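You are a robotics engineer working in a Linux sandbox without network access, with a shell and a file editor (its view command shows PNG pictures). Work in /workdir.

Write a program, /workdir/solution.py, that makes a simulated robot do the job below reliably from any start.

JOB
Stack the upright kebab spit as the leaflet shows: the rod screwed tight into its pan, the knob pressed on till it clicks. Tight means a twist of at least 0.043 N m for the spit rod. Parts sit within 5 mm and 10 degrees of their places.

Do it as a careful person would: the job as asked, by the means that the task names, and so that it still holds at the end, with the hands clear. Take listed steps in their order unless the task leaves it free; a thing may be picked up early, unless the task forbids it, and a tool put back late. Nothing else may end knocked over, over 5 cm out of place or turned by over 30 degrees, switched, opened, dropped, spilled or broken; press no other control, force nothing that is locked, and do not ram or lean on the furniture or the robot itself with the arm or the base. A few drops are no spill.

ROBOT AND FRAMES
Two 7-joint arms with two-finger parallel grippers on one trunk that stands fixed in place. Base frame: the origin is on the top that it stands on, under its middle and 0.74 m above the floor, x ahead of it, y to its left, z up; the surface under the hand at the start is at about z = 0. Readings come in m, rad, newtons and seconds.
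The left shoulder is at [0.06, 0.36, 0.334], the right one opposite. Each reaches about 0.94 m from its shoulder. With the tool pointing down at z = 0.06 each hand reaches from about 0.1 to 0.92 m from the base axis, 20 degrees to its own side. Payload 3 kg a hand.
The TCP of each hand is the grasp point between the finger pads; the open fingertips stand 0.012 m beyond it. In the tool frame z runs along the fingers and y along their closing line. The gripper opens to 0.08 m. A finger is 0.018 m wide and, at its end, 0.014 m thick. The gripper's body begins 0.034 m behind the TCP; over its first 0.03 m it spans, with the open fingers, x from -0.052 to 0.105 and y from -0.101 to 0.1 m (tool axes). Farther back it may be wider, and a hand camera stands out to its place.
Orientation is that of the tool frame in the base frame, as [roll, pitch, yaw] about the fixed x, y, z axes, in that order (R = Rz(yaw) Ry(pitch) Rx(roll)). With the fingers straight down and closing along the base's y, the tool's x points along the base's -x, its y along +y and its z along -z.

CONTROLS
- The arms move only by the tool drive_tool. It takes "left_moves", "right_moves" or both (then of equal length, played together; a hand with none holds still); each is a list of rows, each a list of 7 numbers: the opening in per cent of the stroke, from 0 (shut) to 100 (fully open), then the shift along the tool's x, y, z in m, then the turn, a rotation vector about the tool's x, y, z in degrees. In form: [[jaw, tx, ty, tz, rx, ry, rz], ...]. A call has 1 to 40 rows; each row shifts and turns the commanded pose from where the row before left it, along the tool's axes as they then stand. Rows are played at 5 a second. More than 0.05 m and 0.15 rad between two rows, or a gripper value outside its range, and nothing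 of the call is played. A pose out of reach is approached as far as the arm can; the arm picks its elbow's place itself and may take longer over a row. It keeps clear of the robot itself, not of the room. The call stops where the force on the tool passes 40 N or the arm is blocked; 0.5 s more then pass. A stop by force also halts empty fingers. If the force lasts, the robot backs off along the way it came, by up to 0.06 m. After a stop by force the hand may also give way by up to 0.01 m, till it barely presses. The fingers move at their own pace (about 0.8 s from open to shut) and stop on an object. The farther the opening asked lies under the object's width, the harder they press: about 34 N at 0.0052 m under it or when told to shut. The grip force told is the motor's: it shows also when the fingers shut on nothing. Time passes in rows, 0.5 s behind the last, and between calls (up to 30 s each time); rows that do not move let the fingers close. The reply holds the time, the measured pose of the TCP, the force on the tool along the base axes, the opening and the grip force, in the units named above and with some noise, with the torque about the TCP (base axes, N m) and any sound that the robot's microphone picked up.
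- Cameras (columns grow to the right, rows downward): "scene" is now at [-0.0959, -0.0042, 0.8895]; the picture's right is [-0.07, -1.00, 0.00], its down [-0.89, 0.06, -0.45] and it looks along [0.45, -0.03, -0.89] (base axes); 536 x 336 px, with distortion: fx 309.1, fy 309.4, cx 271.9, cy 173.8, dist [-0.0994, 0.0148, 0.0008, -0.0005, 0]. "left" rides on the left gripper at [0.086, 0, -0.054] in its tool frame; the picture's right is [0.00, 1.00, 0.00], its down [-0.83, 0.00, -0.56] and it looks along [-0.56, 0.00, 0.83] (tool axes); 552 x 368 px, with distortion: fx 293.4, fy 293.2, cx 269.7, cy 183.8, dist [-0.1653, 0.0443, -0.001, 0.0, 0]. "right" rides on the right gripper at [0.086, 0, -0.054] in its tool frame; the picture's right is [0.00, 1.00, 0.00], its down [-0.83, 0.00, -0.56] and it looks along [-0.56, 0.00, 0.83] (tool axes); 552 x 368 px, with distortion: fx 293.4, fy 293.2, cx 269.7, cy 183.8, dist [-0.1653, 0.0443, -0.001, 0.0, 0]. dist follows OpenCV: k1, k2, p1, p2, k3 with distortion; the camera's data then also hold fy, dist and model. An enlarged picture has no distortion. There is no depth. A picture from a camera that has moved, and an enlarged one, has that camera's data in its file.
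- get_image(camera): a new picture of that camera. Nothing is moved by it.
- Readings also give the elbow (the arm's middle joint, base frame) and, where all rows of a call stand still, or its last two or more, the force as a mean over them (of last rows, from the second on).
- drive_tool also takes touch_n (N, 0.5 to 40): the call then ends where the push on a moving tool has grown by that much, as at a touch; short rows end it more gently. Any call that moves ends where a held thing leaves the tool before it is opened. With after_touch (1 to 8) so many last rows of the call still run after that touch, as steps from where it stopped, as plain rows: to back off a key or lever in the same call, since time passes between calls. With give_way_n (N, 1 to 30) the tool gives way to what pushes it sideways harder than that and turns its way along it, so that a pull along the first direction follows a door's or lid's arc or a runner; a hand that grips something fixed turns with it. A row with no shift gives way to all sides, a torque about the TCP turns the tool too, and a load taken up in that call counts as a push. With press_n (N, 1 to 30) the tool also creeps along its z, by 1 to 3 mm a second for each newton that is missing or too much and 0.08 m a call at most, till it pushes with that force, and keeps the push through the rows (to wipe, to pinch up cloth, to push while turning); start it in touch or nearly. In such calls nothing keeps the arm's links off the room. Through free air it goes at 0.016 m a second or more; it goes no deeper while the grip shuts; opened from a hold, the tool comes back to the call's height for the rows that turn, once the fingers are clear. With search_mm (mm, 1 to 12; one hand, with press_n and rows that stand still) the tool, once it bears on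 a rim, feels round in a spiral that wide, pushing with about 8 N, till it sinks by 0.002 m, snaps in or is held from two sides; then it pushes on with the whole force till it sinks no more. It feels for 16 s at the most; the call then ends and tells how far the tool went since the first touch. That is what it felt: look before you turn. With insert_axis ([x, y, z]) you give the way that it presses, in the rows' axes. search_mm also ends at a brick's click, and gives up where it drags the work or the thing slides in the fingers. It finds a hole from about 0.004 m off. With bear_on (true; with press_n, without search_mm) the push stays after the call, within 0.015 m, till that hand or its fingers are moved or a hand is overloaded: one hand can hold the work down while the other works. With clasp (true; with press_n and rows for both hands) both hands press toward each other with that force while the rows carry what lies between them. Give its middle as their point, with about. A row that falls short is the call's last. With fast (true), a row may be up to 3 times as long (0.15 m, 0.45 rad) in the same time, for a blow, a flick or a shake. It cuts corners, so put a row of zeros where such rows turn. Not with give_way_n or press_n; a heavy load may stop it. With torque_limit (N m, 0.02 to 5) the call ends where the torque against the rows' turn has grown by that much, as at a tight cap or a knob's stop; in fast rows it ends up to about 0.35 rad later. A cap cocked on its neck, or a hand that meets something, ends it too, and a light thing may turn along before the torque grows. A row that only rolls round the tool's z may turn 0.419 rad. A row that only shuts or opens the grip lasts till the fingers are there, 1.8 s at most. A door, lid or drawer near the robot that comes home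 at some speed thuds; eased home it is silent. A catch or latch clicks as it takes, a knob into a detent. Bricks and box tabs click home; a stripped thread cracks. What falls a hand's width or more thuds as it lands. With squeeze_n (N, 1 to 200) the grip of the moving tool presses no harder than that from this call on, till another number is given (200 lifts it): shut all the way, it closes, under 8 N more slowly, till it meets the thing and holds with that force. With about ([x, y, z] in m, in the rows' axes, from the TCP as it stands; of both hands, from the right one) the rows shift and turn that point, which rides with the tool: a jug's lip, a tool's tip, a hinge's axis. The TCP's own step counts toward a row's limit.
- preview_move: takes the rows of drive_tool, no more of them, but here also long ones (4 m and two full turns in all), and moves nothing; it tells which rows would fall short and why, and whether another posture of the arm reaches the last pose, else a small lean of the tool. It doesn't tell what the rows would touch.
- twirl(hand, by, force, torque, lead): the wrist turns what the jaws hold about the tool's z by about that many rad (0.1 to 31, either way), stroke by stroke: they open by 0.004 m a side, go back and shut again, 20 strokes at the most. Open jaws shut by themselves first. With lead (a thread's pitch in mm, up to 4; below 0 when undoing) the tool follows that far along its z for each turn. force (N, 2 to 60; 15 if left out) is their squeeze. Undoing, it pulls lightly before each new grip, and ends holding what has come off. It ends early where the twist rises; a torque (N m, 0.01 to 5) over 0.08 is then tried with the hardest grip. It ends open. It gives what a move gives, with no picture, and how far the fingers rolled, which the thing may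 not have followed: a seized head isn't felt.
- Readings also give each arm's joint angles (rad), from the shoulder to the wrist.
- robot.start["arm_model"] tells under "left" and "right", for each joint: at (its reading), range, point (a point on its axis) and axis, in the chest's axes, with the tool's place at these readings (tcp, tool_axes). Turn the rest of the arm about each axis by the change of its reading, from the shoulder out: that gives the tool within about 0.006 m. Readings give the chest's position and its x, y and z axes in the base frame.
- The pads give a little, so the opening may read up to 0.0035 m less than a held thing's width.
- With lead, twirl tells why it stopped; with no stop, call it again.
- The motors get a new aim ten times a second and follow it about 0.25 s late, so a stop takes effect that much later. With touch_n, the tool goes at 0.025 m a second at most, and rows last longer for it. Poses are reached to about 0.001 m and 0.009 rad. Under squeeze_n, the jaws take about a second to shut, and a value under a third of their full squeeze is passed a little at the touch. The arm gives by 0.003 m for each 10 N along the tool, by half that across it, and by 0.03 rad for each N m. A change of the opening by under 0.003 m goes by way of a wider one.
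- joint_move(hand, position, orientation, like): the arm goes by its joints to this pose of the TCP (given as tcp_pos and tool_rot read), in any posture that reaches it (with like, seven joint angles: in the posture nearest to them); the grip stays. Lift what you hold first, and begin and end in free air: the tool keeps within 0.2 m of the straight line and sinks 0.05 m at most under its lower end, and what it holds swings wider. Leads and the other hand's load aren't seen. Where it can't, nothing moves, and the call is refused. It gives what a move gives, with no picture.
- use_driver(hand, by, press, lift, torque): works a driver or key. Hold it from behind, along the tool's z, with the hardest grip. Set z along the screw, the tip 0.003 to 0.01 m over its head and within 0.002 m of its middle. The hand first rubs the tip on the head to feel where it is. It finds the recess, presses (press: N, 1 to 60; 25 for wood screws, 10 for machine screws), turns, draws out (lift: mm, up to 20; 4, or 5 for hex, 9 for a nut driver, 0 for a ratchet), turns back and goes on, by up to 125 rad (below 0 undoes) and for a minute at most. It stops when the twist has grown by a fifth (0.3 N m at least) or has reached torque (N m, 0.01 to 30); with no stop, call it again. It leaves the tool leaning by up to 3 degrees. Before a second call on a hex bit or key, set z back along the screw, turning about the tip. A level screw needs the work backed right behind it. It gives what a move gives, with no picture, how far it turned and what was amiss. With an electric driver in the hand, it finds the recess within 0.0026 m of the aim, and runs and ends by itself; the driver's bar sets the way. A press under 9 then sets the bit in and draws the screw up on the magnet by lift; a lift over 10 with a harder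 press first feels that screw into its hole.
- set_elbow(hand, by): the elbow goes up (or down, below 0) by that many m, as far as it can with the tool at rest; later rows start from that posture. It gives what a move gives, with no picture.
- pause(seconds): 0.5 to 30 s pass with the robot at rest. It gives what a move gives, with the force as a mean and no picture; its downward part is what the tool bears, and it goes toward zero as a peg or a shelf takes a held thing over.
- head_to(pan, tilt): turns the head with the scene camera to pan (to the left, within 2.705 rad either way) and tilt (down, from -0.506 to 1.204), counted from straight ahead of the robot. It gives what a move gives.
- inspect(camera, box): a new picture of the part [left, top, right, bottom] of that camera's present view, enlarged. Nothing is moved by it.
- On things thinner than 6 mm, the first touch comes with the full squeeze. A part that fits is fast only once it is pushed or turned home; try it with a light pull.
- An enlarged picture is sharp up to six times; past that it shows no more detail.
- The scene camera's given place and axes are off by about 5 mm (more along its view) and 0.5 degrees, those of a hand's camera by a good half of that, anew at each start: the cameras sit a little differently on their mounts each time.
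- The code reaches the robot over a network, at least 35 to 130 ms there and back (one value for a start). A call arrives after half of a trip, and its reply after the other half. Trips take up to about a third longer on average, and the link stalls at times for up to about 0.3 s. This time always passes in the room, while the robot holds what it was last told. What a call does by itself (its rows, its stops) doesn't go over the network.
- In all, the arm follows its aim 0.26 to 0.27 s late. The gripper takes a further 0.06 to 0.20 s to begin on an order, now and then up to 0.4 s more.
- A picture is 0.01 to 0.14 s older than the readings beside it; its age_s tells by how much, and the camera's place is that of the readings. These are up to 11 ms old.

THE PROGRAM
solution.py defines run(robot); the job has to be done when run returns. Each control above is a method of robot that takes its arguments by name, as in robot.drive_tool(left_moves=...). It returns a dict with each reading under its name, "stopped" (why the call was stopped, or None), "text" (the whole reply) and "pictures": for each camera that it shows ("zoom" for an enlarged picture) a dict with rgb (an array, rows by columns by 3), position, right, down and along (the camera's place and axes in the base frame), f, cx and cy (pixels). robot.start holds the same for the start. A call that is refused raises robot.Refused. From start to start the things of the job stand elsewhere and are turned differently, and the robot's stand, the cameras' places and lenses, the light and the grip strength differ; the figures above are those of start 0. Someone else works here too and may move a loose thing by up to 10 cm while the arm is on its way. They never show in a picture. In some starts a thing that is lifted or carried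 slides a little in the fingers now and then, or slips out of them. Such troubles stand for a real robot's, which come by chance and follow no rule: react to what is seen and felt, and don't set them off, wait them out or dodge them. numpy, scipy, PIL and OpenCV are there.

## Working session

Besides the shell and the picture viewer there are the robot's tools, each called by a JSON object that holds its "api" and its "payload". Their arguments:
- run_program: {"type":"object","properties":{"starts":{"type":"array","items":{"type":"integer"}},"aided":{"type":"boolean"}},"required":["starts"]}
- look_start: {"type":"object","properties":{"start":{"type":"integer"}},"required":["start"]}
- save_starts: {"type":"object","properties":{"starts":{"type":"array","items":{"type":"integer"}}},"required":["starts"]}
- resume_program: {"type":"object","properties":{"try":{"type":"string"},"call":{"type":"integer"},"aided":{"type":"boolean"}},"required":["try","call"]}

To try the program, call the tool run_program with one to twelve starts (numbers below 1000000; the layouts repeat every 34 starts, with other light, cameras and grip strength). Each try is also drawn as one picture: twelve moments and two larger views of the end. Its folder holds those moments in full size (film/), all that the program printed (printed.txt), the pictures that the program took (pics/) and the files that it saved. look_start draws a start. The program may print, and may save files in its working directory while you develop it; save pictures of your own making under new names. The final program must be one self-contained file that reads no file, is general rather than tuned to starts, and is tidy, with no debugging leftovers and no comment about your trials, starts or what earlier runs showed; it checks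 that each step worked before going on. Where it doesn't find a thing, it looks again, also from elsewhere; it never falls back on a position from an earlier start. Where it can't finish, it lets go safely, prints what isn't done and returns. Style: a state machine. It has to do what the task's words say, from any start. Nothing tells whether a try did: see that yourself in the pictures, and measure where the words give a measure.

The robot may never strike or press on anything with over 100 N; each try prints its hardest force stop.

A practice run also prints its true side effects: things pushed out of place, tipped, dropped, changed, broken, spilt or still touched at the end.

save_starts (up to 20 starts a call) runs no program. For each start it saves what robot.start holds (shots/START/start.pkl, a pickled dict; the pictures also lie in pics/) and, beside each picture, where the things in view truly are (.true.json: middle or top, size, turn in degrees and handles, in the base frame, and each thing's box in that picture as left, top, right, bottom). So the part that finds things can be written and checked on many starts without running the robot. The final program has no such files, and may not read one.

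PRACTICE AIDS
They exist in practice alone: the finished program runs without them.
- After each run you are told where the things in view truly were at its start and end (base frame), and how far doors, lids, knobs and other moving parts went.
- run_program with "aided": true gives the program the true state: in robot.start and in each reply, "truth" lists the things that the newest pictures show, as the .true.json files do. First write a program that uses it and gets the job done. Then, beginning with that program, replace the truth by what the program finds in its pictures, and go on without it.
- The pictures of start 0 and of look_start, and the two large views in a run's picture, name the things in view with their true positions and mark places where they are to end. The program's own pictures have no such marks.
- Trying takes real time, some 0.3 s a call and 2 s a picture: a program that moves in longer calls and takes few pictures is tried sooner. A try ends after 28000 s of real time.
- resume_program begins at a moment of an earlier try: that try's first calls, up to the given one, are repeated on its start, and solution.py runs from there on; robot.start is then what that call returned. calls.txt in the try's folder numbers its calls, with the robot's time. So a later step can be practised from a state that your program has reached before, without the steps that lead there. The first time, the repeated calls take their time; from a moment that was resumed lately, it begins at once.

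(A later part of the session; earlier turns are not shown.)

```bash
cd /workdir && cat src/d_see.py src/d_shape.py
```

```text
# ---------------------------------------------------------------- finding things

CELL = 0.002
WORK_AREA = np.array([[0.0, -0.54], [0.7, 0.64]])
LEAFLET_WIDTH = 0.42


def tile_boxes(view):
    """Boxes of a third of the picture's width that together cover the working area."""
    corners = view.project(np.array([[x, y, 0.0] for x in (0.0, 0.3, 0.68) for y in (-0.5, 0.0, 0.58)]))
    low, high = np.maximum(corners.min(0), 0), np.minimum(corners.max(0), view.size)
    size = view.size // 3
    starts = [np.linspace(a, b - s, math.ceil((b - a - 6) / (s - 6))).astype(int) for a, b, s in zip(low, high, size)]
    return [[int(u), int(v), int(u + size[0]), int(v + size[1])] for u in starts[0] for v in starts[1]]


class Map:
    """A level piece of the room as some views show it, seen from above."""

    def __init__(self, views, low, high, height, hides=None):
        xs, ys = (np.arange(a, b, CELL) for a, b in zip(low, high))
        self.points = np.stack(np.meshgrid(xs, ys, [height], indexing="ij"), -1)[:, :, 0]
        self.view = views[0]
        colours, count = 0, 0
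        for view in views:
            pixels = view.project(self.points)
            colours, count = colours + view.sample(pixels) * view.inside(pixels)[..., None], count + view.inside(pixels)
        self.colours = colours / np.maximum(count, 1)[..., None]
        self.seen = count > 0
        if hides:
            self.seen &= ~hides(self.view.position, self.points)

    def paint(self, kind):
        return (self.view.paint(kind, self.colours) * self.seen).astype(np.float32)

    def share(self, kind, inner, outer):
        """For each place, how much of a ring round it has that kind's colour."""
        reach = math.ceil(outer / CELL)
        ring = within(CELL * np.hypot(*np.mgrid[-reach:reach + 1, -reach:reach + 1]), inner, outer, CELL)
        return cv2.filter2D(self.paint(kind), -1, ring / ring.sum(), borderType=cv2.BORDER_CONSTANT)

    def blobs(self, kind, least):
        """(score, x, y) of the places where that kind's colour fills a disc of its size and no more, the best first."""
        radius = SHAPES[kind][0]
        score = self.share(kind, 0.007 if kind in SLICES else -1, radius - 0.001)
        score -= 2 * self.share(kind, radius + 0.01, radius + 0.022)
        if f"{kind} skin" in PAINTS:
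            score *= 0.4 + 0.8 * np.minimum(self.share(f"{kind} skin", radius - 0.006, radius + 0.008) / 0.08, 1)
        if kind == "tomato":
            score -= 0.6 * self.share("patty", 0.007, radius - 0.003)
        found = []
        while score.max() > least:
            best = np.unravel_index(score.argmax(), score.shape)
            found.append((float(score[best]), *self.points[best][:2]))
            score[np.linalg.norm(self.points - self.points[best], axis=-1) < 1.6 * radius] = 0
        return found

    def fallen_rod(self):
        """(score, rod) for the clearest grey line of the rod's length that is lighter than both its sides."""
        grey, steel = cv2.blur(self.colours.min(-1).astype(np.float32), (2, 2)), self.paint("rod")
        cells = CELL * np.moveaxis(np.mgrid[-55:56, -55:56], 0, -1)
        found = []
        for yaw in np.radians(np.arange(0, 180, 4)):
            frame = turn("z", yaw) @ turn("y", np.pi / 2)
            aside = np.round(0.009 / CELL * frame[:2, 1]).astype(int)
            ridge = steel * stands_out(grey, np.roll(grey, aside, (0, 1)), np.roll(grey, -aside, (0, 1)))
            along, line = np.abs(cells @ frame[:2, 2]), np.abs(cells @ frame[:2, 1]) < 0.0016
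            on, beyond = line & (along < 0.052), line & (along > 0.085) & (along < 0.11)
            score = cv2.filter2D(ridge, -1, on / on.sum() - beyond / beyond.sum())
            middle = self.points[np.unravel_index(score.argmax(), score.shape)]
            found.append((float(score.max()), Part("rod", middle, frame)))
        return max(found, key=lambda f: f[0])


def read_room(view):
    """The walls, where the table's colour ends, and the leaflet, a band of paper with table before and beside it."""
    plan = Map([view], (0.2, -0.6), (0.9, 0.9), 0.0)
    xs, ys = plan.points[:, 0, 0], plan.points[0, :, 1]
    table = cv2.blur(plan.paint("table"), (3, 3))
    side_wall = ys[np.flatnonzero(table.mean(0) > 0.2)[-1]]
    back_wall = xs[np.flatnonzero(table.mean(1) > 0.1)[-1]]
    ahead, aside = CELL * np.mgrid[-25:26, -125:126]
    sheet = (ahead >= 0) & (np.abs(aside) < LEAFLET_WIDTH / 2)
    before = (ahead < 0) & (ahead > -0.015) & (np.abs(aside) < LEAFLET_WIDTH / 2)
    beside = (ahead >= 0) & (ahead < 0.02) & (np.abs(aside) > LEAFLET_WIDTH / 2) & (np.abs(aside) < 0.23)
    pattern = 2 * sheet / sheet.sum() - before / before.sum() - beside / beside.sum()
    score = cv2.filter2D(plan.paint("paper") - table, -1, pattern)
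    score[(xs < 0.4) | (xs > back_wall - 0.12)] = -9
    front, middle, _ = plan.points[np.unravel_index(score.argmax(), score.shape)]
    return Room(side_wall - 0.008, back_wall - 0.008, front - 0.008,
                (middle - LEAFLET_WIDTH / 2 - 0.008, middle + LEAFLET_WIDTH / 2 + 0.008))


def find_things(views, hides, kinds, area=WORK_AREA, least=0.4):
    """The things of those kinds that the views show, the clearest first, each with its score."""
    plan = Map(views, *area, 0.014, hides)
    things = []
    blobs = [(*blob, kind) for kind in kinds for blob in plan.blobs(kind, least)]
    for score, x, y, kind in sorted(blobs, reverse=True):
        part = Part.standing(kind, (x, y), BOARD_TOP / 2 * (kind in SLICES))
        if all(part.distance(other) > 0.7 * (part.radius + other.radius) for _, other in things):
            things.append((score, part))
    return things


# ---------------------------------------------------------------- fitting outlines

# Each thing's edges: its silhouette, and circles that are a hole's rim or some other line.
# Each is the hull of a few rings (height, radius).
OUTLINES = {
    "pan": {"silhouette": [(0.018, 0.088)], "line": [(0.02, 0.024)], "hole": [(0.0189, 0.0033)]},
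    "holder": {"silhouette": [(0.0, 0.0424), (0.04, 0.0424)], "line": [(0.04, 0.0424)]},
    "knob": {"silhouette": [(0.0, 0.0126), (0.01, 0.0134), (0.02, 0.0128), (0.0267, 0.0117), (0.03, 0.0052)],
             "line": [(0.0267, 0.0115)]},
    "rod": {"line": [(0.012, 0.004), (0.12, 0.004)]},
    "patty": {"silhouette": [(0.0, 0.024), (0.005, 0.028), (0.013, 0.028), (0.018, 0.024)], "hole": [(0.0174, 0.0054)]},
}
for _kind, _face in {"onion": 0.0262, "tomato": 0.026, "zucchini": 0.0224, "lemon": 0.0238}.items():
    _radius, _height = SHAPES[_kind]
    OUTLINES[_kind] = {"silhouette": [(_height * (1 + s) / 2, _radius + (_face - _radius) * s * s) for s in np.linspace(-1, 1, 5)],
                       "line": [(_height, _face)], "hole": [(_height - 0.0009, 0.0051)]}
CONTRAST = np.array([[1 / 3, 2, 0], [1 / 3, -2, 2], [1 / 3, 0, -2]])
EDGE_NOISE = 0.0004
FLAT = [0.01, 0.01, 0, 0, 0, 0]
THREAD_MIDDLE, THREAD_RADIUS = 0.0055, 0.003
NARROW = (0.003, 0.002, 0.001, 0.001)
WIDE = (0.006, 0.004, 0.003, 0.002, 0.001)
WIDEST = (0.02, 0.014, 0.009, *WIDE, 0.001)


def hull_edge(view, part, rings, count):
    """Points round the hull of some rings as the view sees it, in the part's axes, and their normals in the picture."""
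    angles = np.radians(np.arange(45, 405, 90 if part.kind == "holder" else 5))
    points = np.array([(r * math.cos(a), r * math.sin(a), h) for h, r in rings for a in angles])
    pixels = view.project(part.place(points))
    hull = cv2.convexHull(pixels.astype(np.float32), returnPoints=False)[:, 0]
    hull = np.append(hull, hull[0])
    way = np.append(0, np.cumsum(np.linalg.norm(np.diff(pixels[hull], axis=0), axis=1)))
    stops = np.linspace(0, way[-1], count, endpoint=False)
    points = np.stack([np.interp(stops, way, c) for c in points[hull].T], -1)
    along = unit(np.diff(pixels[hull], axis=0))[np.searchsorted(way, stops, "right") - 1]
    return points, along[:, ::-1] * [1, -1]


class Edge:
    """One of a part's edges, as found near to where a view should show it."""

    def __init__(self, view, part, reach, sort):
        hole = sort == "hole"
        self.view, self.scale = view, abs(view.metres_per_pixel(part.centre))
        self.points, self.normals = hull_edge(view, part, OUTLINES[part.kind][sort], 24 if hole else 72)
        pixels = view.project(part.place(self.points))
        window = max(2, round(0.0015 / self.scale))
        span = math.ceil(2 * reach / self.scale) + 2 * window
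        steps = np.arange(-span, span + 1)
        lines = pixels[:, None] + steps[:, None] * self.normals[:, None]
        sideways = self.normals[:, None, ::-1] * [1, -1]
        colours = np.mean([view.sample(lines + k * sideways) for k in (-1.5, 0, 1.5)], 0)
        slopes = gaussian_filter1d(colours @ CONTRAST, 1.0, 1, order=1) / (colours.mean((1, 2))[:, None, None] + 10)
        slope = np.maximum(slopes[..., 0], 0) if hole else np.linalg.norm(slopes, axis=-1)
        strength = np.sqrt(slope)
        if sort == "silhouette":
            paint = np.max([view.paint(kind, colours) for kind in (part.kind, f"{part.kind} skin") if kind in PAINTS or kind == "pan"], 0)
            paint = uniform_filter1d(paint, 2 * window + 1, 1)
            strength *= np.clip(0.2 + np.roll(paint, window + 1, 1) - np.roll(paint, -window - 1, 1), 0.1, 1)
        peaks = (slope > np.roll(slope, 1, 1)) & (slope >= np.roll(slope, -1, 1)) & (np.abs(steps) <= span - 2 * window)
        score = strength * peaks * view.inside(lines) * np.exp(-0.5 * (steps * self.scale / reach) ** 2)
        rows, best = np.arange(len(pixels)), np.clip(score.argmax(1), 1, 2 * span - 1)
        before, at, after = (slope[rows, best + k] for k in (-1, 0, 1))
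        fine = 0.5 * (before - after) / np.minimum(before + after - 2 * at, -1e-9)
        self.found = pixels + (steps[best] + np.clip(fine, -1, 1))[:, None] * self.normals
        self.visible = view.inside(pixels)
        self.strength = strength[rows, best] * (score[rows, best] > 0) * self.visible
        self.weights = np.minimum(self.strength / 0.12, 1)

    def misses(self, part):
        """How far the part's edge lies outside of what was found, in metres."""
        return ((self.view.project(part.place(self.points)) - self.found) * self.normals).sum(1) * self.scale

    def residuals(self, part, noise):
        misses = self.misses(part) / noise
        return np.sign(misses) * np.sqrt(np.log1p(misses ** 2) * self.weights * 12 / len(misses))

    def support(self, part):
        """How well the picture bears the edge out, from 0 to 1."""
        near = np.exp(-0.5 * (self.misses(part) / (0.0009 if part.kind == "patty" else 0.0006)) ** 2)
        return float((np.tanh(self.strength / 0.2) * near).sum() / max(self.visible.sum(), len(near) / 2))


def fit(views, guess, spread, reaches=WIDE, axes=np.eye(3), sorts=None, mount_spread=None):
    """Fits a part's outline to the views. The spread tells how far it may be from the guess, along and about the axes.

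    With a mount spread the error of the camera's mount is fitted too. Returns the part and each view's support.
    """
    sorts = [sort for sort in OUTLINES[guess.kind] if not sorts or sort in sorts]
    spread = np.append(spread, mount_spread or np.zeros(6))
    free = np.flatnonzero(spread)
    values = np.zeros(12)

    def unpack(x):
        values[free] = x * spread[free]
        if mount_spread:
            for view in views:
                view.mount(values[6:].copy())
        return guess.moved((values[:6].reshape(2, 3) @ axes.T).ravel())

    def residuals(x):
        part = unpack(x)
        return np.concatenate([x] + [edge.residuals(part, max(reach / 3, EDGE_NOISE)) for edge in edges])

    x = np.zeros(len(free))
    for reach in reaches:
        part = unpack(x)
        edges = [Edge(view, part, reach, sort) for sort in (sorts if reach <= NARROW[0] else sorts[:1]) for view in views]
        x = least_squares(residuals, x, max_nfev=12, ftol=1e-4).x
    part = unpack(x)
    return part, np.reshape([edge.support(part) for edge in edges], (-1, len(views))).mean(0)


def fit_pan(view, guess, sorts):
    """The pan, if the view shows it within a few centimetres of the guess."""
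    best = (0.4, None)
    for x, y in itertools.product((0, -0.02, 0.02), repeat=2):
        start = guess.moved(np.array([x, y, 0, 0, 0, 0]))
        pan, (support,) = fit([view], start, [0.01, 0.01, 0.004, 0, 0, 0], sorts=sorts)
        best = max(best, (support, pan), key=lambda f: f[0])
        if support > 0.6:
            break
    return best[1] and fit([view], Part.standing("pan", best[1].centre), FLAT, NARROW, sorts=sorts)[0]


def best_fit(fits):
    return max(fits, key=lambda f: f[1].mean())


def fit_loose(views, guess):
    """Fits a thing that lies somewhere near the guess. Returns it and each view's support."""
    if guess.kind == "rod" and guess.fallen:
        return fit_fallen_rod(views, guess)
    if guess.kind == "rod":
        holders = [Part.standing("holder", guess.centre, yaw=yaw) for yaw in (0, np.pi / 6, -np.pi / 6)]
        holder, support = best_fit(fit(views, g, [0.01, 0.01, 0, 0, 0, 0.3]) for g in holders)
        return Part.standing("rod", holder.centre, ROD_FOOT_IN_HOLDER), support
    part, support = fit_resting(views, guess)
    if support.mean() < 0.7:
        sight = views[0].position - guess.centre
        others = [Part(guess.kind, guess.centre + sight * lift / sight[2], guess.frame) for lift in (0.01, 0.02)]
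        if guess.kind == "knob":
            frames = turn("z", np.radians(np.arange(0, 360, 30))) @ turn("y", np.pi / 2)
            others += [Part("knob", guess.centre, frame) for frame in frames]
        other, other_support = best_fit(fit_resting(views, other) for other in others)
        if other_support.mean() > support.mean() + 0.08:
            return other, other_support
    return part, support


def fit_resting(views, guess):
    """Fits place and tilt, and takes the thing for upright where a tilt is slight or explains nothing."""
    if guess.fallen:
        return fit(views, guess, [0.01, 0.01, 0.006, 0.05, 0.05, 0.3])
    tilted = fit(views, guess, [0.01, 0.01, 0.006, 0.15, 0.15, 0])
    upright = fit(views, Part(guess.kind, tilted[0].centre, np.eye(3)), [0.002, 0.002, 0.004, 0, 0, 0], NARROW)
    slight = angle_between(tilted[0].axis, UP) < math.radians(15 if guess.kind == "knob" else 4.5)
    return upright if slight else best_fit([upright, tilted])


def fit_fallen_rod(views, guess):
    """Closes in on the light line that all views show near the guess. Its foot is the end with the dark thread."""
    def lightness(view, along, aside):
        across = unit(np.cross(axes, middles - view.position))
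        return view.sample(view.project((middles + aside * across)[:, None] + axes[:, None] * along[:, None])).min(-1)

    def darkening(view, way):
        along = way * np.arange(0.046, 0.065, 0.0005)
        profile = np.mean([lightness(view, along, aside)[0] for aside in (-0.002, 0, 0.002)], 0)
        profile = np.log(uniform_filter1d(profile, 5) + 10)
        return (profile[:-7] - profile[7:]).max()

    random = np.random.default_rng(0)
    ends = np.array([guess.at(0), guess.at(guess.height)]) + random.normal(0, 0.015, (8000, 2, 3))
    stops = np.linspace(-0.07, 0.07, 29)
    for blur in np.geomspace(0.005, 0.0005, 8):
        ends[..., 2] = np.maximum(ends[..., 2], 0.003)
        middles, axes = ends.mean(1), unit(ends[:, 1] - ends[:, 0])
        support = np.array([stands_out(*(lightness(view, stops, aside) for aside in (0, -0.006, 0.006))).mean(1)
                            for view in views])
        best = np.argsort(8 * middles[:, 2] - support.sum(0))[:60]
        ends = random.choice(ends[best], 3000) + random.normal(0, blur, (3000, 2, 3))
    middles, axes = middles[best].mean(0, keepdims=True), unit(axes[best].mean(0, keepdims=True))
    way = min((1, -1), key=lambda way: sum(darkening(view, way) for view in views))
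    return Part("rod", middles[0], swing(UP, way * axes[0])), support[:, best].mean(1)


def fit_held(view, grasped):
    """The thing between the fingers: as it was grasped, unless it has clearly slid or tipped. None if it does not show."""
    axes = view.tool[1]
    part, (support,) = fit([view], grasped, [0.002, 0.001, 0.002, 0.08, 0.08, 0], NARROW, axes)
    best = (support + 0.05, part)
    for slide, sink, tip in itertools.product((-0.007, 0, 0.007), (-0.005, 0, 0.005), (-0.3, 0, 0.3)):
        guess = grasped.moved(np.append(axes @ [slide, 0, sink], axes[:, 1] * tip))
        part, (support,) = fit([view], guess, [0.004, 0.002, 0.004, 0.15, 0.2, 0], axes=axes)
        best = max(best, (support - 3 * np.linalg.norm(part.centre - grasped.centre), part), key=lambda f: f[0])
    return best[1] if best[0] > 0.4 else None


def fit_on_spit(view, kind, pan, lowest):
    """The thing that the view shows on the spit with its foot at that height or above, or None."""
    angles = np.radians(np.arange(0, 360, 10))
    face = np.array([[(r * math.cos(a), r * math.sin(a), SHAPES[kind][1]) for a in angles] for r in (0.012, 0.016, 0.02)])
    best = (0.52, None)
    for foot in np.arange(lowest, SPIT_TOP + 0.004, 1 if kind == "rod" else 0.007):
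        guess = Part.standing(kind, pan.centre, foot)
        tilt = 0.05 if foot == lowest else 0.15
        part, (support,) = fit([view], guess, [0.001, 0.001, 0.003, tilt, tilt, 0], NARROW, sorts=("silhouette", "line"))
        if kind == "tomato":
            support *= 1 - view.paint("patty", view.sample(view.project(part.place(face)))).mean()
        best = max(best, (support - 0.08 * (foot > lowest), part), key=lambda f: f[0])
    return best[1]


def find_thread(view, foot, reach):
    """The middle of the rod's bright thread, seen against the dark pan within reach of its foot, or None."""
    across = np.arange(-reach - 0.012, reach + 0.012, 0.0002)
    offsets = np.stack(np.meshgrid(across, across), -1)
    points = foot + offsets @ view.axes[:2]
    grey = view.sample(view.project(points)).mean(-1)
    ground = cv2.morphologyEx(grey, cv2.MORPH_OPEN, np.ones((45, 45), np.uint8))
    shaft = np.roll(cv2.dilate(grey, np.ones((3, 3), np.uint8)), -35, 0)
    shine = (grey - np.maximum(np.maximum(ground, shaft), np.median(grey))) / (np.median(grey) + 20)
    blob = cv2.blur(np.clip(shine, 0, 0.8), (15, 25)) * (np.linalg.norm(offsets, axis=-1) < reach)
    if blob.max() < 0.15:
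        return None
    near = np.linalg.norm(offsets - offsets[np.unravel_index(blob.argmax(), blob.shape)], axis=-1) < 0.005
    return np.average(points[near], 0, np.clip(shine[near] - 0.2, 1e-6, 0.3))


def fit_held_rod(view, rod, fingers, reach):
    """Swings a held rod about the fingers till its thread lies where the view shows it. None if it shows none."""
    pivot = rod.abreast(fingers)
    thread = find_thread(view, rod.at(0), reach)
    if thread is None:
        return None
    ray = unit(thread - view.position)
    for _ in range(3):
        seen_at = rod.at(THREAD_MIDDLE - THREAD_RADIUS / math.tan(max(angle_between(ray, -rod.axis), 0.3)))
        hit = view.position + ray * ((seen_at - view.position) @ rod.axis) / (ray @ rod.axis)
        rod = rod.swung(pivot, unit(pivot - hit))
    return rod
```

```bash
cd /workdir && cat src/c_plan.py src/e_arm.py; sed -n 300,315p src/f_job.py; cat dev_log.py dev_slip.py
```

```text
# ---------------------------------------------------------------- arms and room

UPPER_ARM = np.array([0.0825, 0.0, 0.316])
FOREARM = np.array([-0.0825, 0.0, 0.384])
WRIST_TO_TCP = np.array([-0.088, 0.0, 0.207])
REST = np.array([0.0, -0.55, 0.0, 1.5, 0.0, 1.3, 0.0])
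STROKE = 0.08
FINGERTIP = 0.012
PALM = 0.034
COLUMN = 0.103

# Balls (x, y, z, radius) that cover each link, from the foot to the hand, in the link's own frame.
LINK_BALLS = [
    [(-0.09, 0, -0.28, 0.085), (-0.01, 0, -0.27, 0.08)],
    [(0, -0.074, 0, 0.056), (0, -0.03, 0, 0.058), (0, -0.03, -0.065, 0.058), (0, 0, -0.12, 0.058),
     (0, 0, -0.18, 0.058)],
    [(0, 0.03, 0, 0.058), (0, 0.074, 0, 0.056), (0, 0.03, 0.065, 0.058), (0, 0, 0.12, 0.058), (0, 0, 0.17, 0.058)],
    [(0, 0, 0.215, 0.058), (0.02, 0.015, 0.26, 0.058), (0.0825, 0.06, 0.316, 0.054), (0.0825, 0.02, 0.316, 0.056)],
    [(0, -0.02, 0, 0.056), (0, -0.06, 0, 0.054), (-0.06, -0.015, 0.055, 0.058), (-0.0825, 0, 0.1, 0.058),
     (-0.0825, 0, 0.159, 0.056)],
    [(0, 0.04, -0.18, 0.048), (0, 0.075, -0.125, 0.04), (0, 0.088, -0.065, 0.04), (0, 0.035, 0, 0.054),
     (0, 0.08, 0, 0.052)],
    [(0, -0.01, 0, 0.05), (-0.088, 0, -0.035, 0.048), (-0.088, 0, 0.015, 0.048), (-0.04, 0, -0.02, 0.05)],
    [(0, 0, -0.135, 0.047), (0.088, 0, -0.064, 0.025), (0.055, 0, -0.09, 0.022), (-0.032, 0, -0.064, 0.022)]
    + [(0, y, z, r) for y in (-0.078, -0.04, 0, 0.04, 0.078) for z, r in ((-0.058, 0.025), (-0.088, 0.031))],
]
FLANGE_BALLS = [(0, -0.06, -0.125, 0.03), (-0.06, 0, -0.125, 0.03)]
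FINGER_BALLS = [(0, y, z, 0.014) for y in (-0.047, 0, 0.047) for z in (0, -0.022)]
MAST_BALLS = np.array([(0, 0, 0.02, 0.06), (0.05, 0, 0.11, 0.035), (-0.05, 0, 0.11, 0.04), (-0.12, 0, 0.9, 0.11)]
                      + [(-0.13 * s, 0, 0.09 + 0.72 * s, 0.04) for s in np.linspace(0, 1, 15)])


class Chain:
    """Kinematics of one arm. Every method takes arrays of postures."""

    def __init__(self, model, chest):
        self.signs = np.where(np.arange(7) % 2, 1.0, np.sign(model["axis"][0][2]))
        self.shoulder = np.add(chest, model["point"][0])
        self.low, self.high = np.array(model["range"]).T

    def frames(self, q):
        q = np.asarray(q, float) * self.signs
        rots = [np.broadcast_to(np.eye(3), q.shape[:-1] + (3, 3))]
        for i, axis in enumerate("zyzyzyz"):
            rots.append(rots[-1] @ turn(axis, q[..., i]))
        elbow = self.shoulder + rots[3] @ UPPER_ARM
        wrist = elbow + rots[4] @ FOREARM
        shoulder = np.broadcast_to(self.shoulder, elbow.shape)
        return [shoulder] * 4 + [elbow, wrist, wrist, wrist + rots[6] @ WRIST_TO_TCP], rots

    def pose(self, q):
        origins, rots = self.frames(q)
        return origins[7], rots[7]

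    def balls(self, q, extra=()):
        """Centres, radii and link numbers of the arm's balls; the extra ones ride on the tool as link 8."""
        origins, rots = self.frames(q)
        groups = [np.reshape(g, (-1, 4)) for g in LINK_BALLS + [FLANGE_BALLS + list(extra)]]
        centres = [o[..., None, :] + g[:, :3] @ transposed(r)
                   for o, r, g in zip(origins + origins[7:], rots + rots[7:], groups)]
        links = np.repeat(np.arange(9), [len(g) for g in groups])
        return np.concatenate(centres, -2), np.concatenate(groups)[:, 3], links

    def solve(self, position, rotation, q7, branch):
        """Postures for tool poses, given the last joint and one of four branches; NaN where there is none."""
        q7 = q7 * self.signs[6]
        r6 = rotation @ turn("z", -q7)
        wrist = position - self.shoulder - r6 @ WRIST_TO_TCP
        a, b = np.linalg.norm(UPPER_ARM), np.linalg.norm(FOREARM)
        straight = math.atan2(UPPER_ARM[0], UPPER_ARM[2]) - math.atan2(FOREARM[0], FOREARM[2])
        with np.errstate(invalid="ignore"):
            q4 = straight + np.arccos(((wrist ** 2).sum(-1) - a * a - b * b) / (2 * a * b))
            v4 = -(turn("y", -q4) @ UPPER_ARM + FOREARM)
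            v6 = -apply(transposed(r6), wrist)
            q5 = np.arcsin(-v6[..., 1] / v4[..., 0])
        q5 = np.where(branch % 2, np.sign(q5) * np.pi - q5, q5)
        q6 = np.arctan2(v4[..., 0] * np.cos(q5), v4[..., 2]) - np.arctan2(v6[..., 0], v6[..., 2])
        q6 = (q6 + 1.5) % (2 * np.pi) - 1.5
        r3 = r6 @ turn("y", -q6) @ turn("z", -q5) @ turn("y", -q4)
        sign = np.where(branch // 2, -1.0, 1.0)
        q1 = np.arctan2(sign * r3[..., 1, 2], sign * r3[..., 0, 2])
        q2 = sign * np.arccos(np.clip(r3[..., 2, 2], -1, 1))
        q3 = np.arctan2(sign * r3[..., 2, 1], -sign * r3[..., 2, 0])
        return np.stack(np.broadcast_arrays(q1, q2, q3, q4, q5, q6, q7), -1) * self.signs

    def slack(self, q):
        """How far the joints are from their ends and the elbow from being stretched."""
        return np.nan_to_num(np.minimum(np.minimum(q - self.low, self.high - q).min(-1), (q[..., 3] - 0.6) / 2), nan=-1)

    def nearest(self, position, rotation, q):
        """The posture for a tool pose that lies nearest to q, or None."""
        options = self.solve(position, rotation, q[6] + np.linspace(-0.6, 0.6, 81)[:, None], np.arange(4)).reshape(-1, 7)
        options = options[self.slack(options) > 0.04]
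        if not len(options):
            return None
        return options[np.argmin(np.linalg.norm(options - q, axis=1) + 0.02 / self.slack(options))]


def ball_gap(centres, radii, other_centres, other_radii):
    """The least distance between two sets of balls."""
    squares = ((centres ** 2).sum(-1)[..., None] + (other_centres ** 2).sum(-1)[..., None, :]
               - 2 * centres @ transposed(other_centres))
    return (np.sqrt(np.maximum(squares, 0)) - radii[:, None] - other_radii).min((-1, -2))


class Room:
    """What the arms have to keep clear of. The defaults are the narrowest room, for use before the survey."""
    SILL = 0.03
    LEAFLET_DEPTH, LEAFLET_HEIGHT = 0.2, 0.27
    LEAFLET_FACE = unit(np.array([-0.265, 0.0, 0.14]))

    def __init__(self, side_wall=0.52, back_wall=0.7, leaflet_front=0.47, leaflet_sides=(-0.3, 0.4)):
        self.side_wall, self.back_wall = side_wall, back_wall
        self.leaflet_front, self.leaflet_sides = leaflet_front, leaflet_sides

    def to_leaflet(self, x, y, z):
        ahead = x - self.leaflet_front
        return np.max([ahead * self.LEAFLET_FACE[0] + z * self.LEAFLET_FACE[2], z - self.LEAFLET_HEIGHT,
                       self.leaflet_sides[0] - y, y - self.leaflet_sides[1], ahead - self.LEAFLET_DEPTH], 0)

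    def hides(self, eye, points):
        """Which points lie in or behind the leaflet or a wall."""
        rays = points + np.linspace(0, 0.3, 7)[:, None, None, None] * unit(eye - points)
        return ((self.to_leaflet(*np.moveaxis(rays, -1, 0)).min(0) < 0.004)
                | (points[..., 0] > self.back_wall) | (points[..., 1] > self.side_wall))

    def gap(self, centres, radii, links, posts):
        """The least distance from the arm's balls to the walls, the leaflet, the table and the posts on it."""
        x, y, z = np.moveaxis(centres, -1, 0)
        sill = self.SILL * np.clip((z + radii - 0.1) / 0.05, 0, 1) * np.clip((0.32 - z + radii) / 0.05, 0, 1)
        gaps = [self.side_wall - sill - y, self.back_wall - sill - x, self.to_leaflet(x, y, z),
                z - np.where(links >= 7, 0.014, 0.06)]
        for px, py, radius, top in posts:
            gaps.append(np.hypot(np.maximum(np.hypot(x - px, y - py) - radius, 0), np.maximum(z - top, 0)))
        return np.where(links >= 3, np.min(gaps, 0) - radii, np.inf).min(-1)


class Planner:
    """Chooses postures and paths for one arm among upright posts (x, y, radius, top) and the other arm's balls."""
    TIGHT, ROOMY = 0.006, 0.03

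    def __init__(self, chain, room, posts, other_balls):
        self.chain, self.room, self.posts = chain, room, posts
        self.fixed = (np.concatenate([other_balls[0], MAST_BALLS[:, :3]]),
                      np.concatenate([other_balls[1], MAST_BALLS[:, 3]]))
        self.random = np.random.default_rng(0)

    def gap(self, centres, radii, links):
        """The least distance from balls of this arm to the room, the mast, the other arm and both arms' columns."""
        moving = links >= 2
        gaps = [self.room.gap(centres, radii, links, self.posts),
                ball_gap(centres[..., moving, :], radii[moving], *self.fixed) - 0.012]
        for side, first_link in ((1, 5), (-1, 3)):
            offset = centres - self.chain.shoulder * [1, side, 1]
            to_column = np.hypot(np.hypot(offset[..., 0], offset[..., 1]), np.maximum(offset[..., 2] + 0.03, 0))
            gaps.append((to_column - radii - COLUMN)[..., (links >= first_link) & (links < 8)].min(-1))
        return np.min(gaps, 0)

    def clearance(self, q, extra=()):
        centres, radii, links = self.chain.balls(q, extra)
        gap = self.gap(centres, radii, links)
        for outer, inner in ((links >= 6, links <= 2), (links == 5, links <= 1), (links >= 7, np.isin(links, (3, 4)))):
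            own = ball_gap(centres[..., outer, :], radii[outer], centres[..., inner, :], radii[inner])
            gap = np.minimum(gap, 2 * (own - 0.012))
        return gap

    def postures(self, positions, rotations, costs, near, extra=(), pull=0.25):
        """Yields (cost, pose number, posture) for the tool poses given, the best first, one posture for each pose."""
        hand = np.array(LINK_BALLS[7] + FLANGE_BALLS + list(extra))
        links = np.where(np.arange(len(hand)) < len(LINK_BALLS[7]), 7, 8)
        room = self.gap(positions[:, None] + hand[:, :3] @ transposed(rotations), hand[:, 3], links)
        number = np.flatnonzero((room > self.TIGHT) & np.isfinite(costs))
        q7 = np.arange(self.chain.low[6] + 0.1, self.chain.high[6] - 0.1, 0.1)
        q = self.chain.solve(positions[number, None, None], rotations[number, None, None], q7[:, None], np.arange(4))
        number, q = np.repeat(number, 4 * len(q7)), q.reshape(-1, 7)
        usable = self.chain.slack(q) > 0.06
        q, number = q[usable], number[usable]
        cost = (costs[number] + 0.1 / self.chain.slack(q) + 0.35 * q[:, 4] ** 2 + 0.2 * q[:, 2] ** 2
                + pull * np.linalg.norm(q - near, axis=1))
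        order = np.argsort(cost + 0.02 / np.minimum(room[number], 0.06))
        seen = set()
        for first in range(0, len(order), 1000):
            batch = order[first:first + 1000]
            gap = self.clearance(q[batch], extra)
            batch, gap = batch[gap > self.TIGHT], gap[gap > self.TIGHT]
            total = cost[batch] + 0.02 / np.minimum(gap, 0.06)
            for i in np.argsort(total):
                if number[batch[i]] not in seen:
                    seen.add(number[batch[i]])
                    yield total[i], number[batch[i]], q[batch[i]]

    def follow(self, q, shift, extra=()):
        """The posture that a straight shift of the tool leads to from q, or None if the way is not clear."""
        position, rotation = self.chain.pose(q)
        steps = math.ceil(np.linalg.norm(shift) / 0.015)
        for i in range(1, steps + 1):
            after = self.chain.nearest(position + shift * i / steps, rotation, q)
            if after is None or np.abs(after - q).max() > 0.3 or self.clearance(after, extra) < self.TIGHT:
                return None
            q = after
        return q

    def path(self, start, goal, extra=()):
        """Postures that lead from start to goal in straight joint moves, or None. Grows a tree from either end."""
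        ends = np.array([start, goal])
        end_gaps = self.clearance(ends, extra) - 0.004

        def advance(a, b):
            q = np.linspace(a, b, 2 + int(np.abs(b - a).max() / 0.04))
            needed = (end_gaps + 0.03 * np.linalg.norm(q[:, None] - ends, axis=-1)).min(-1)
            blocked = np.flatnonzero(self.clearance(q, extra) < np.minimum(needed, self.ROOMY))
            return q[blocked[0] * 2 // 3] if len(blocked) else b

        def grow(tree, aim):
            route = min(tree, key=lambda r: np.abs(r[-1] - aim).sum())
            tree.append(route + [advance(route[-1], aim)])
            return tree[-1]

        if advance(start, goal) is goal:
            return self.in_legs([start, goal])
        trees, routes = ([[start]], [[goal]]), []
        for i in range(900):
            aim = self.random.dirichlet([1, 1, 0.5]) @ [start, goal, REST]
            aim = np.clip(aim + self.random.normal(0, 0.2 + i / 900, 7), self.chain.low + 0.1, self.chain.high - 0.1)
            aim[3] = max(aim[3], 0.8)
            one = grow(trees[i % 2], aim)
            other = grow(trees[1 - i % 2], one[-1])
            if other[-1] is one[-1]:
                route = (one + other[-2::-1])[::-1 if i % 2 else 1]
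                short = [route.pop(0)]
                while route:
                    far = next(k for k in reversed(range(len(route))) if not k or advance(short[-1], route[k]) is route[k])
                    short.append(route[far])
                    route = route[far + 1:]
                routes.append(short)
                if len(routes) >= 6:
                    break
        if not routes:
            return None
        return self.in_legs(min(routes, key=lambda r: (np.linalg.norm(np.diff(r, axis=0), axis=1) + 0.3).sum()))

    def in_legs(self, route):
        """Cuts a route into legs along which the tool stays near a straight line."""
        legs = []
        for a, b in zip(route, route[1:]):
            places = self.chain.pose(np.linspace(a, b, 9))[0]
            bow = np.linalg.norm(places - np.linspace(places[0], places[-1], 9), axis=1).max()
            sink = min(places[0, 2], places[-1, 2]) - places[:, 2].min()
            split = bow > 0.08 or sink > 0.02 or np.abs(b - a).max() > 2.0
            legs += self.in_legs([a, (a + b) / 2, b]) if split else [b]
        return legs


# ---------------------------------------------------------------- the robot

class Link:
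    """Calls the robot, and keeps its latest readings and the last sound that it heard."""

    def __init__(self, robot):
        self.robot, self.readings, self.sound = robot, dict(robot.start), None

    def call(self, control, **arguments):
        try:
            reply = getattr(self.robot, control)(**arguments)
        except self.robot.Refused as refusal:
            raise Retry(f"{control} was refused: {refusal}") from None
        self.readings.update(reply)
        self.sound = ([self.sound] + re.findall(r"\w+", str(reply.get("heard") or "")))[-1]
        return reply


class Arm:
    """One arm with its gripper and its camera."""

    def __init__(self, link, name):
        self.link, self.name = link, name
        self.chain = Chain(link.readings["arm_model"][name], link.readings["chest position"])
        picture = link.readings["pictures"][name]
        self.lens = View(picture, colour_cast(picture), self.pose)
        self.mount_error, self.calibrated = np.zeros(6), False
        self.jaw = 100.0

    def read(self, what):
        return np.array(self.link.readings[f"{self.name}_{what}"], float)

    @property
    def pose(self):
        return self.read("tcp_pos"), Rotation.from_euler("xyz", self.read("tool_rot")).as_matrix()

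    @property
    def posture(self):
        return self.read("joint angles")

    def camera(self):
        """The camera's place and line of sight in the tool's axes."""
        position, rotation = self.lens.tool
        return rotation.T @ (self.lens.position - position), rotation.T @ self.lens.axes[2]

    def drive(self, steps, **options):
        rows = [[self.jaw, *map(float, step)] for step in steps]
        return self.link.call("drive_tool", **{f"{self.name}_moves": rows}, **options)

    def move(self, position, rotation=None, step=0.015, **options):
        """Moves the tool along a straight line. Tells whether something stopped it."""
        start, frame = self.pose
        spin = Rotation.from_matrix(frame.T @ (frame if rotation is None else rotation)).as_rotvec()
        count = min(38, 1 + int(max(np.linalg.norm(position - start) / step, np.linalg.norm(spin) / 0.08)))
        frames = frame @ Rotation.from_rotvec(np.outer(np.arange(count) / count, spin)).as_matrix()
        steps = [[*(f.T @ (position - start) / count), *np.degrees(spin / count)] for f in frames]
        return self.drive(steps + [np.zeros(6)] * 2, **options)["stopped"]

    def shift(self, offset, **options):
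        return self.move(self.pose[0] + offset, **options)

    def go(self, q, splits=3):
        """Moves by the joints. Where the robot refuses, goes by halves, and drives the last short stretch."""
        position, rotation = self.chain.pose(q)
        try:
            return self.link.call("joint_move", hand=self.name, position=position.tolist(), like=q.tolist(),
                                  orientation=Rotation.from_matrix(rotation).as_euler("xyz").tolist())["stopped"]
        except Retry:
            if np.abs(q - self.posture).max() < 0.4:
                return self.move(position, rotation)
            if not splits:
                raise
        return self.go((q + self.posture) / 2, splits - 1) or self.go(q, splits - 1)

    def open(self, width=STROKE):
        self.jaw = 100 * min(width / STROKE, 1.0)
        self.drive([np.zeros(6)])

    def shut(self, force):
        self.jaw = 0.0
        self.drive([np.zeros(6)], squeeze_n=force)

    def holds(self, part):
        return self.jaw == 0 and abs(self.read("width") - 2 * part.radius + 0.001) < 0.004

    def look(self, point=None, radius=None):
        """A picture from the hand camera: enlarged round a point, or else the whole view."""
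        if point is None:
            picture = self.link.call("get_image", camera=self.name)["pictures"][self.name]
            return View(picture, self.lens.cast, self.pose, self.mount_error)
        (position, rotation), (first_position, first_rotation) = self.pose, self.lens.tool
        point = first_position + first_rotation @ rotation.T @ (point - position)
        half = self.lens.size * min(radius / abs(self.lens.metres_per_pixel(point)) / self.lens.size[1], 0.5)
        middle = np.clip(self.lens.project(point), half, self.lens.size - half)
        box = [int(v) for v in (*(middle - half), *(middle + half))]
        picture = self.link.call("inspect", camera=self.name, box=box)["pictures"]["zoom"]
        return View(picture, self.lens.cast, self.pose, self.mount_error)
        position = plan.position + part.centre - plan.part.centre
        self.way_out = self.way_out + part.centre - plan.part.centre
        touched = (self.arm.move(position + 0.012 * unit(self.way_out - position), plan.rotation, touch_n=4)
                   or self.arm.move(position, plan.rotation, step=0.002, touch_n=3))
        if touched:
            if np.linalg.norm(self.arm.pose[0] - position) > 0.008:
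                raise Retry("the fingers met something on their way down")
            self.arm.shift(UP * 0.001)
        self.arm.shut(SQUEEZE[part.kind])
        if not self.arm.holds(part):
            self.rejected.append(part)
            raise Retry("the fingers did not close on it")
        self.held = part.into(*self.arm.pose)
        self.held.centre[1] = 0

    def hover_on_spit(self, part):


# ---- development harness (not part of the final program)
import pickle, sys, time
np.set_printoptions(precision=4, suppress=True, linewidth=190)
LOG = []; JOB = [None]; TRUTH = [[]]; STATE = ['']
NAMES = {'spit drip pan': 'pan', 'onion slice': 'onion', 'kefta patty': 'patty', 'tomato slice': 'tomato', 'zucchini slice': 'zucchini',
         'lemon slice': 'lemon', 'spit rod': 'rod', 'spit knob': 'knob', 'rod holder': 'holder'}
_out = open('log.txt', 'w'); _print = print
def print(*a, **k):
    _print(*a, **k, file=_out, flush=True)
    if a and isinstance(a[0], str) and (a[0].startswith(('Not done', 'The spit')) or a[0].split(':')[0] in STEPS): _print(' '.join(map(str, a))[:110])
_call = Link.call
def _logged(self, control, **arguments):
    try: reply = _call(self, control, **arguments)
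    except Retry as e:
        print('    REFUSED', STATE[0], e, arguments.get('position')); raise
    job = JOB[0]
    if 'truth' in reply: TRUTH[0] = reply['truth']
    if reply.get('pictures'):
        cam = arguments['camera']; pic = list(reply['pictures'].values())[0]
        arm = {a.name: a for a in job.arms}.get(cam)
        LOG.append(dict(state=STATE[0], kind=job.kind, step=job.step, cam=cam, control=control, pic={k: v for k, v in pic.items() if k != 'rgb'},
                        tool=arm and arm.pose, width=arm and float(arm.read('width')), truth=reply.get('truth'), mount=arm and arm.mount_error,
                        part=job.part and (job.part.centre, job.part.axis), held=job.held and (job.held.centre, job.held.axis), pan=job.pan and job.pan.centre))
    extra = [l for l in reply['text'].split('\n') if not l.startswith(('left_', 'right_', 'chest', 'head pan', 'clock', 'truth', 'stops so far', 'hardest press', 'stopped')) and 'joints allow' not in l and l.strip()]
    if not reply.get('pictures') and (reply.get('stopped') or extra):
        a = job.arm
        print(f"    [{STATE[0]}] {control} t={reply['clock']} p={a.pose[0]} F={a.read('force')} w={a.read('width')}", f'foot={job.foot_height:.4f} {((job.held.out_of(*a.pose).at(0) - job.pan.centre)[:2] * 1000).round(1)}' if job.held else '', (reply.get('stopped') or '').split('; the commanded')[0].replace('the force on the tool changed by as much as was asked', 'TOUCH')[:140], [e[:140] for e in extra])
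    return reply
Link.call = _logged
def _wrap(name):
    f = getattr(Job, name)
    def g(self, *a, **k):
        STATE[0] = name; t0 = time.process_time()
        try: return f(self, *a, **k)
        finally:
            if name in ('survey', 'search', 'calibrate', 'screw_rod', 'verify', 'recover', 'finish') or time.process_time() - t0 > 8: print(f"{self.link.readings['clock']:.0f}s {name} {self.kind} {self.arm.name} pics={len(LOG)} cpu={time.process_time() - t0:.1f}")
    setattr(Job, name, g)
for _n in 'withdraw survey search calibrate choose examine grasp lift raise_rod carry seat_rod screw_rod thread_slice set_knob press_knob verify recover put_down finish give_up'.split():
    if hasattr(Job, _n): _wrap(_n)
def _true(kind, near):
    c = [t for t in TRUTH[0] if NAMES.get(t['name']) == kind]
    if not c: return ''
    t = min(c, key=lambda t: np.linalg.norm(np.subtract(t['centre'], near)))
    return f"err {((near - t['centre']) * 1000).round(1)} tilt {t['tilt']}"
def _spy(name, show):
    f = globals()[name]
    def g(*a, **k):
        r = f(*a, **k); print('      ' + name, show(r, *a)); return r
    globals()[name] = g
_fit = fit; LAST = [None]
def fit(*a, **k):
    r = _fit(*a, **k); r[0].support = r[1].round(2); return r
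def _tilt(p): return round(math.degrees(angle_between(p.axis, UP)), 1)
_spy('fit_loose', lambda r, v, g: f"{g.kind} {r[0].centre} tilt {_tilt(r[0])} s={r[1].round(2)} {_true(g.kind, r[0].centre)}")
_spy('fit_pan', lambda r, v, g, s: r and f"{STATE[0]} d={((r.centre - g.centre)[:2] * 1000).round(1)} s={r.support} {_true('pan', r.centre)}")
_spy('fit_held', lambda r, v, g: r and f"d={(v.tool[1].T @ (r.at(0) - g.at(0)) * 1000).round(1)} tip={np.degrees(v.tool[1].T @ (r.axis - g.axis))[:2].round(1)} s={r.support} {_true(g.kind, r.centre)}")
_spy('fit_held_rod', lambda r, v, g, f, reach: r and f"d={(v.tool[1].T @ (r.at(0) - g.at(0)) * 1000).round(1)} {_true(g.kind, r.centre)}")
_spy('fit_on_spit', lambda r, v, k, p, low: r and f"dz={(r.at(0)[2] - low) * 1000:.1f} s={r.support} {_true(k, r.centre)}")
_hover = Job.hover
def _hover_logged(self, plan):
    print(f"  HOVER {plan.part.kind} {self.arm.name} lean={math.degrees(math.asin(plan.rotation[2, 0])):.0f} cost={plan.cost:.1f} z={plan.position[2] - plan.part.at(0)[2]:.4f}"); return _hover(self, plan)
Job.hover = _hover_logged
_note = Job.note
def _note_logged(self, found):
    print('  THINGS', ' '.join(f"{t.kind[:3]} {s:.2f} {t.centre[:2].round(2)}" for s, t in found if t.kind != 'knob' or s > .72)); return _note(self, found)
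Job.note = _note_logged
_feel = Job.feel_in
def _feel_logged(self, *a):
    r = _feel(self, *a); print('  IN', self.kind, (r * 1000).round(1), f'foot {self.foot_height:.4f}', ((self.held.out_of(*self.arm.pose).at(0) - self.pan.centre)[:2] * 1000).round(1)); return r
Job.feel_in = _feel_logged
def run(robot):
    JOB[0] = Job(robot); TRUTH[0] = robot.start.get('truth', [])
    try: JOB[0].run()
    finally: pickle.dump(LOG, open('log.pkl', 'wb'))


# ---- development: let things slip once, then see how the program recovers
SLIPS = {'rod': 1, 'knob': 1}; STOP_AFTER = 'knob'; STEPS = ('rod', 'knob'); TROUBLES_PER_STEP = 6
_carry = Job.carry
def _slip(self):
    if not SLIPS.get(self.kind): return _carry(self)
    SLIPS[self.kind] -= 1
    rng = np.random.default_rng(int(abs(self.pan.centre[0]) * 1e6) + self.step)
    arm = self.arm; plan = self.plan_delivery(arm, self.held)
    f = rng.uniform(0.1, 1); p0 = arm.pose[0]; p1 = arm.chain.pose(plan[1])[0]
    d = (p1 - p0) * f; d = d * min(1, .25 / np.linalg.norm(d)); d[2] = max(d[2], 0)
    if self.planner(arm).follow(arm.posture, d, self.held.balls()) is not None: arm.shift(d)
    if self.kind == 'knob': arm.move(arm.pose[0], arm.pose[1] @ turn('y', .5))
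    arm.open(2 * self.held.radius + .004); self.link.call('pause', seconds=1); arm.shut(15)
    print('SLIPPED', self.kind, arm.pose[0])
    return _carry(self)
Job.carry = _slip
_next = Job.next_step
def _next_or_stop(self):
    return None if self.kind == STOP_AFTER else _next(self)
Job.next_step = _next_or_stop
```

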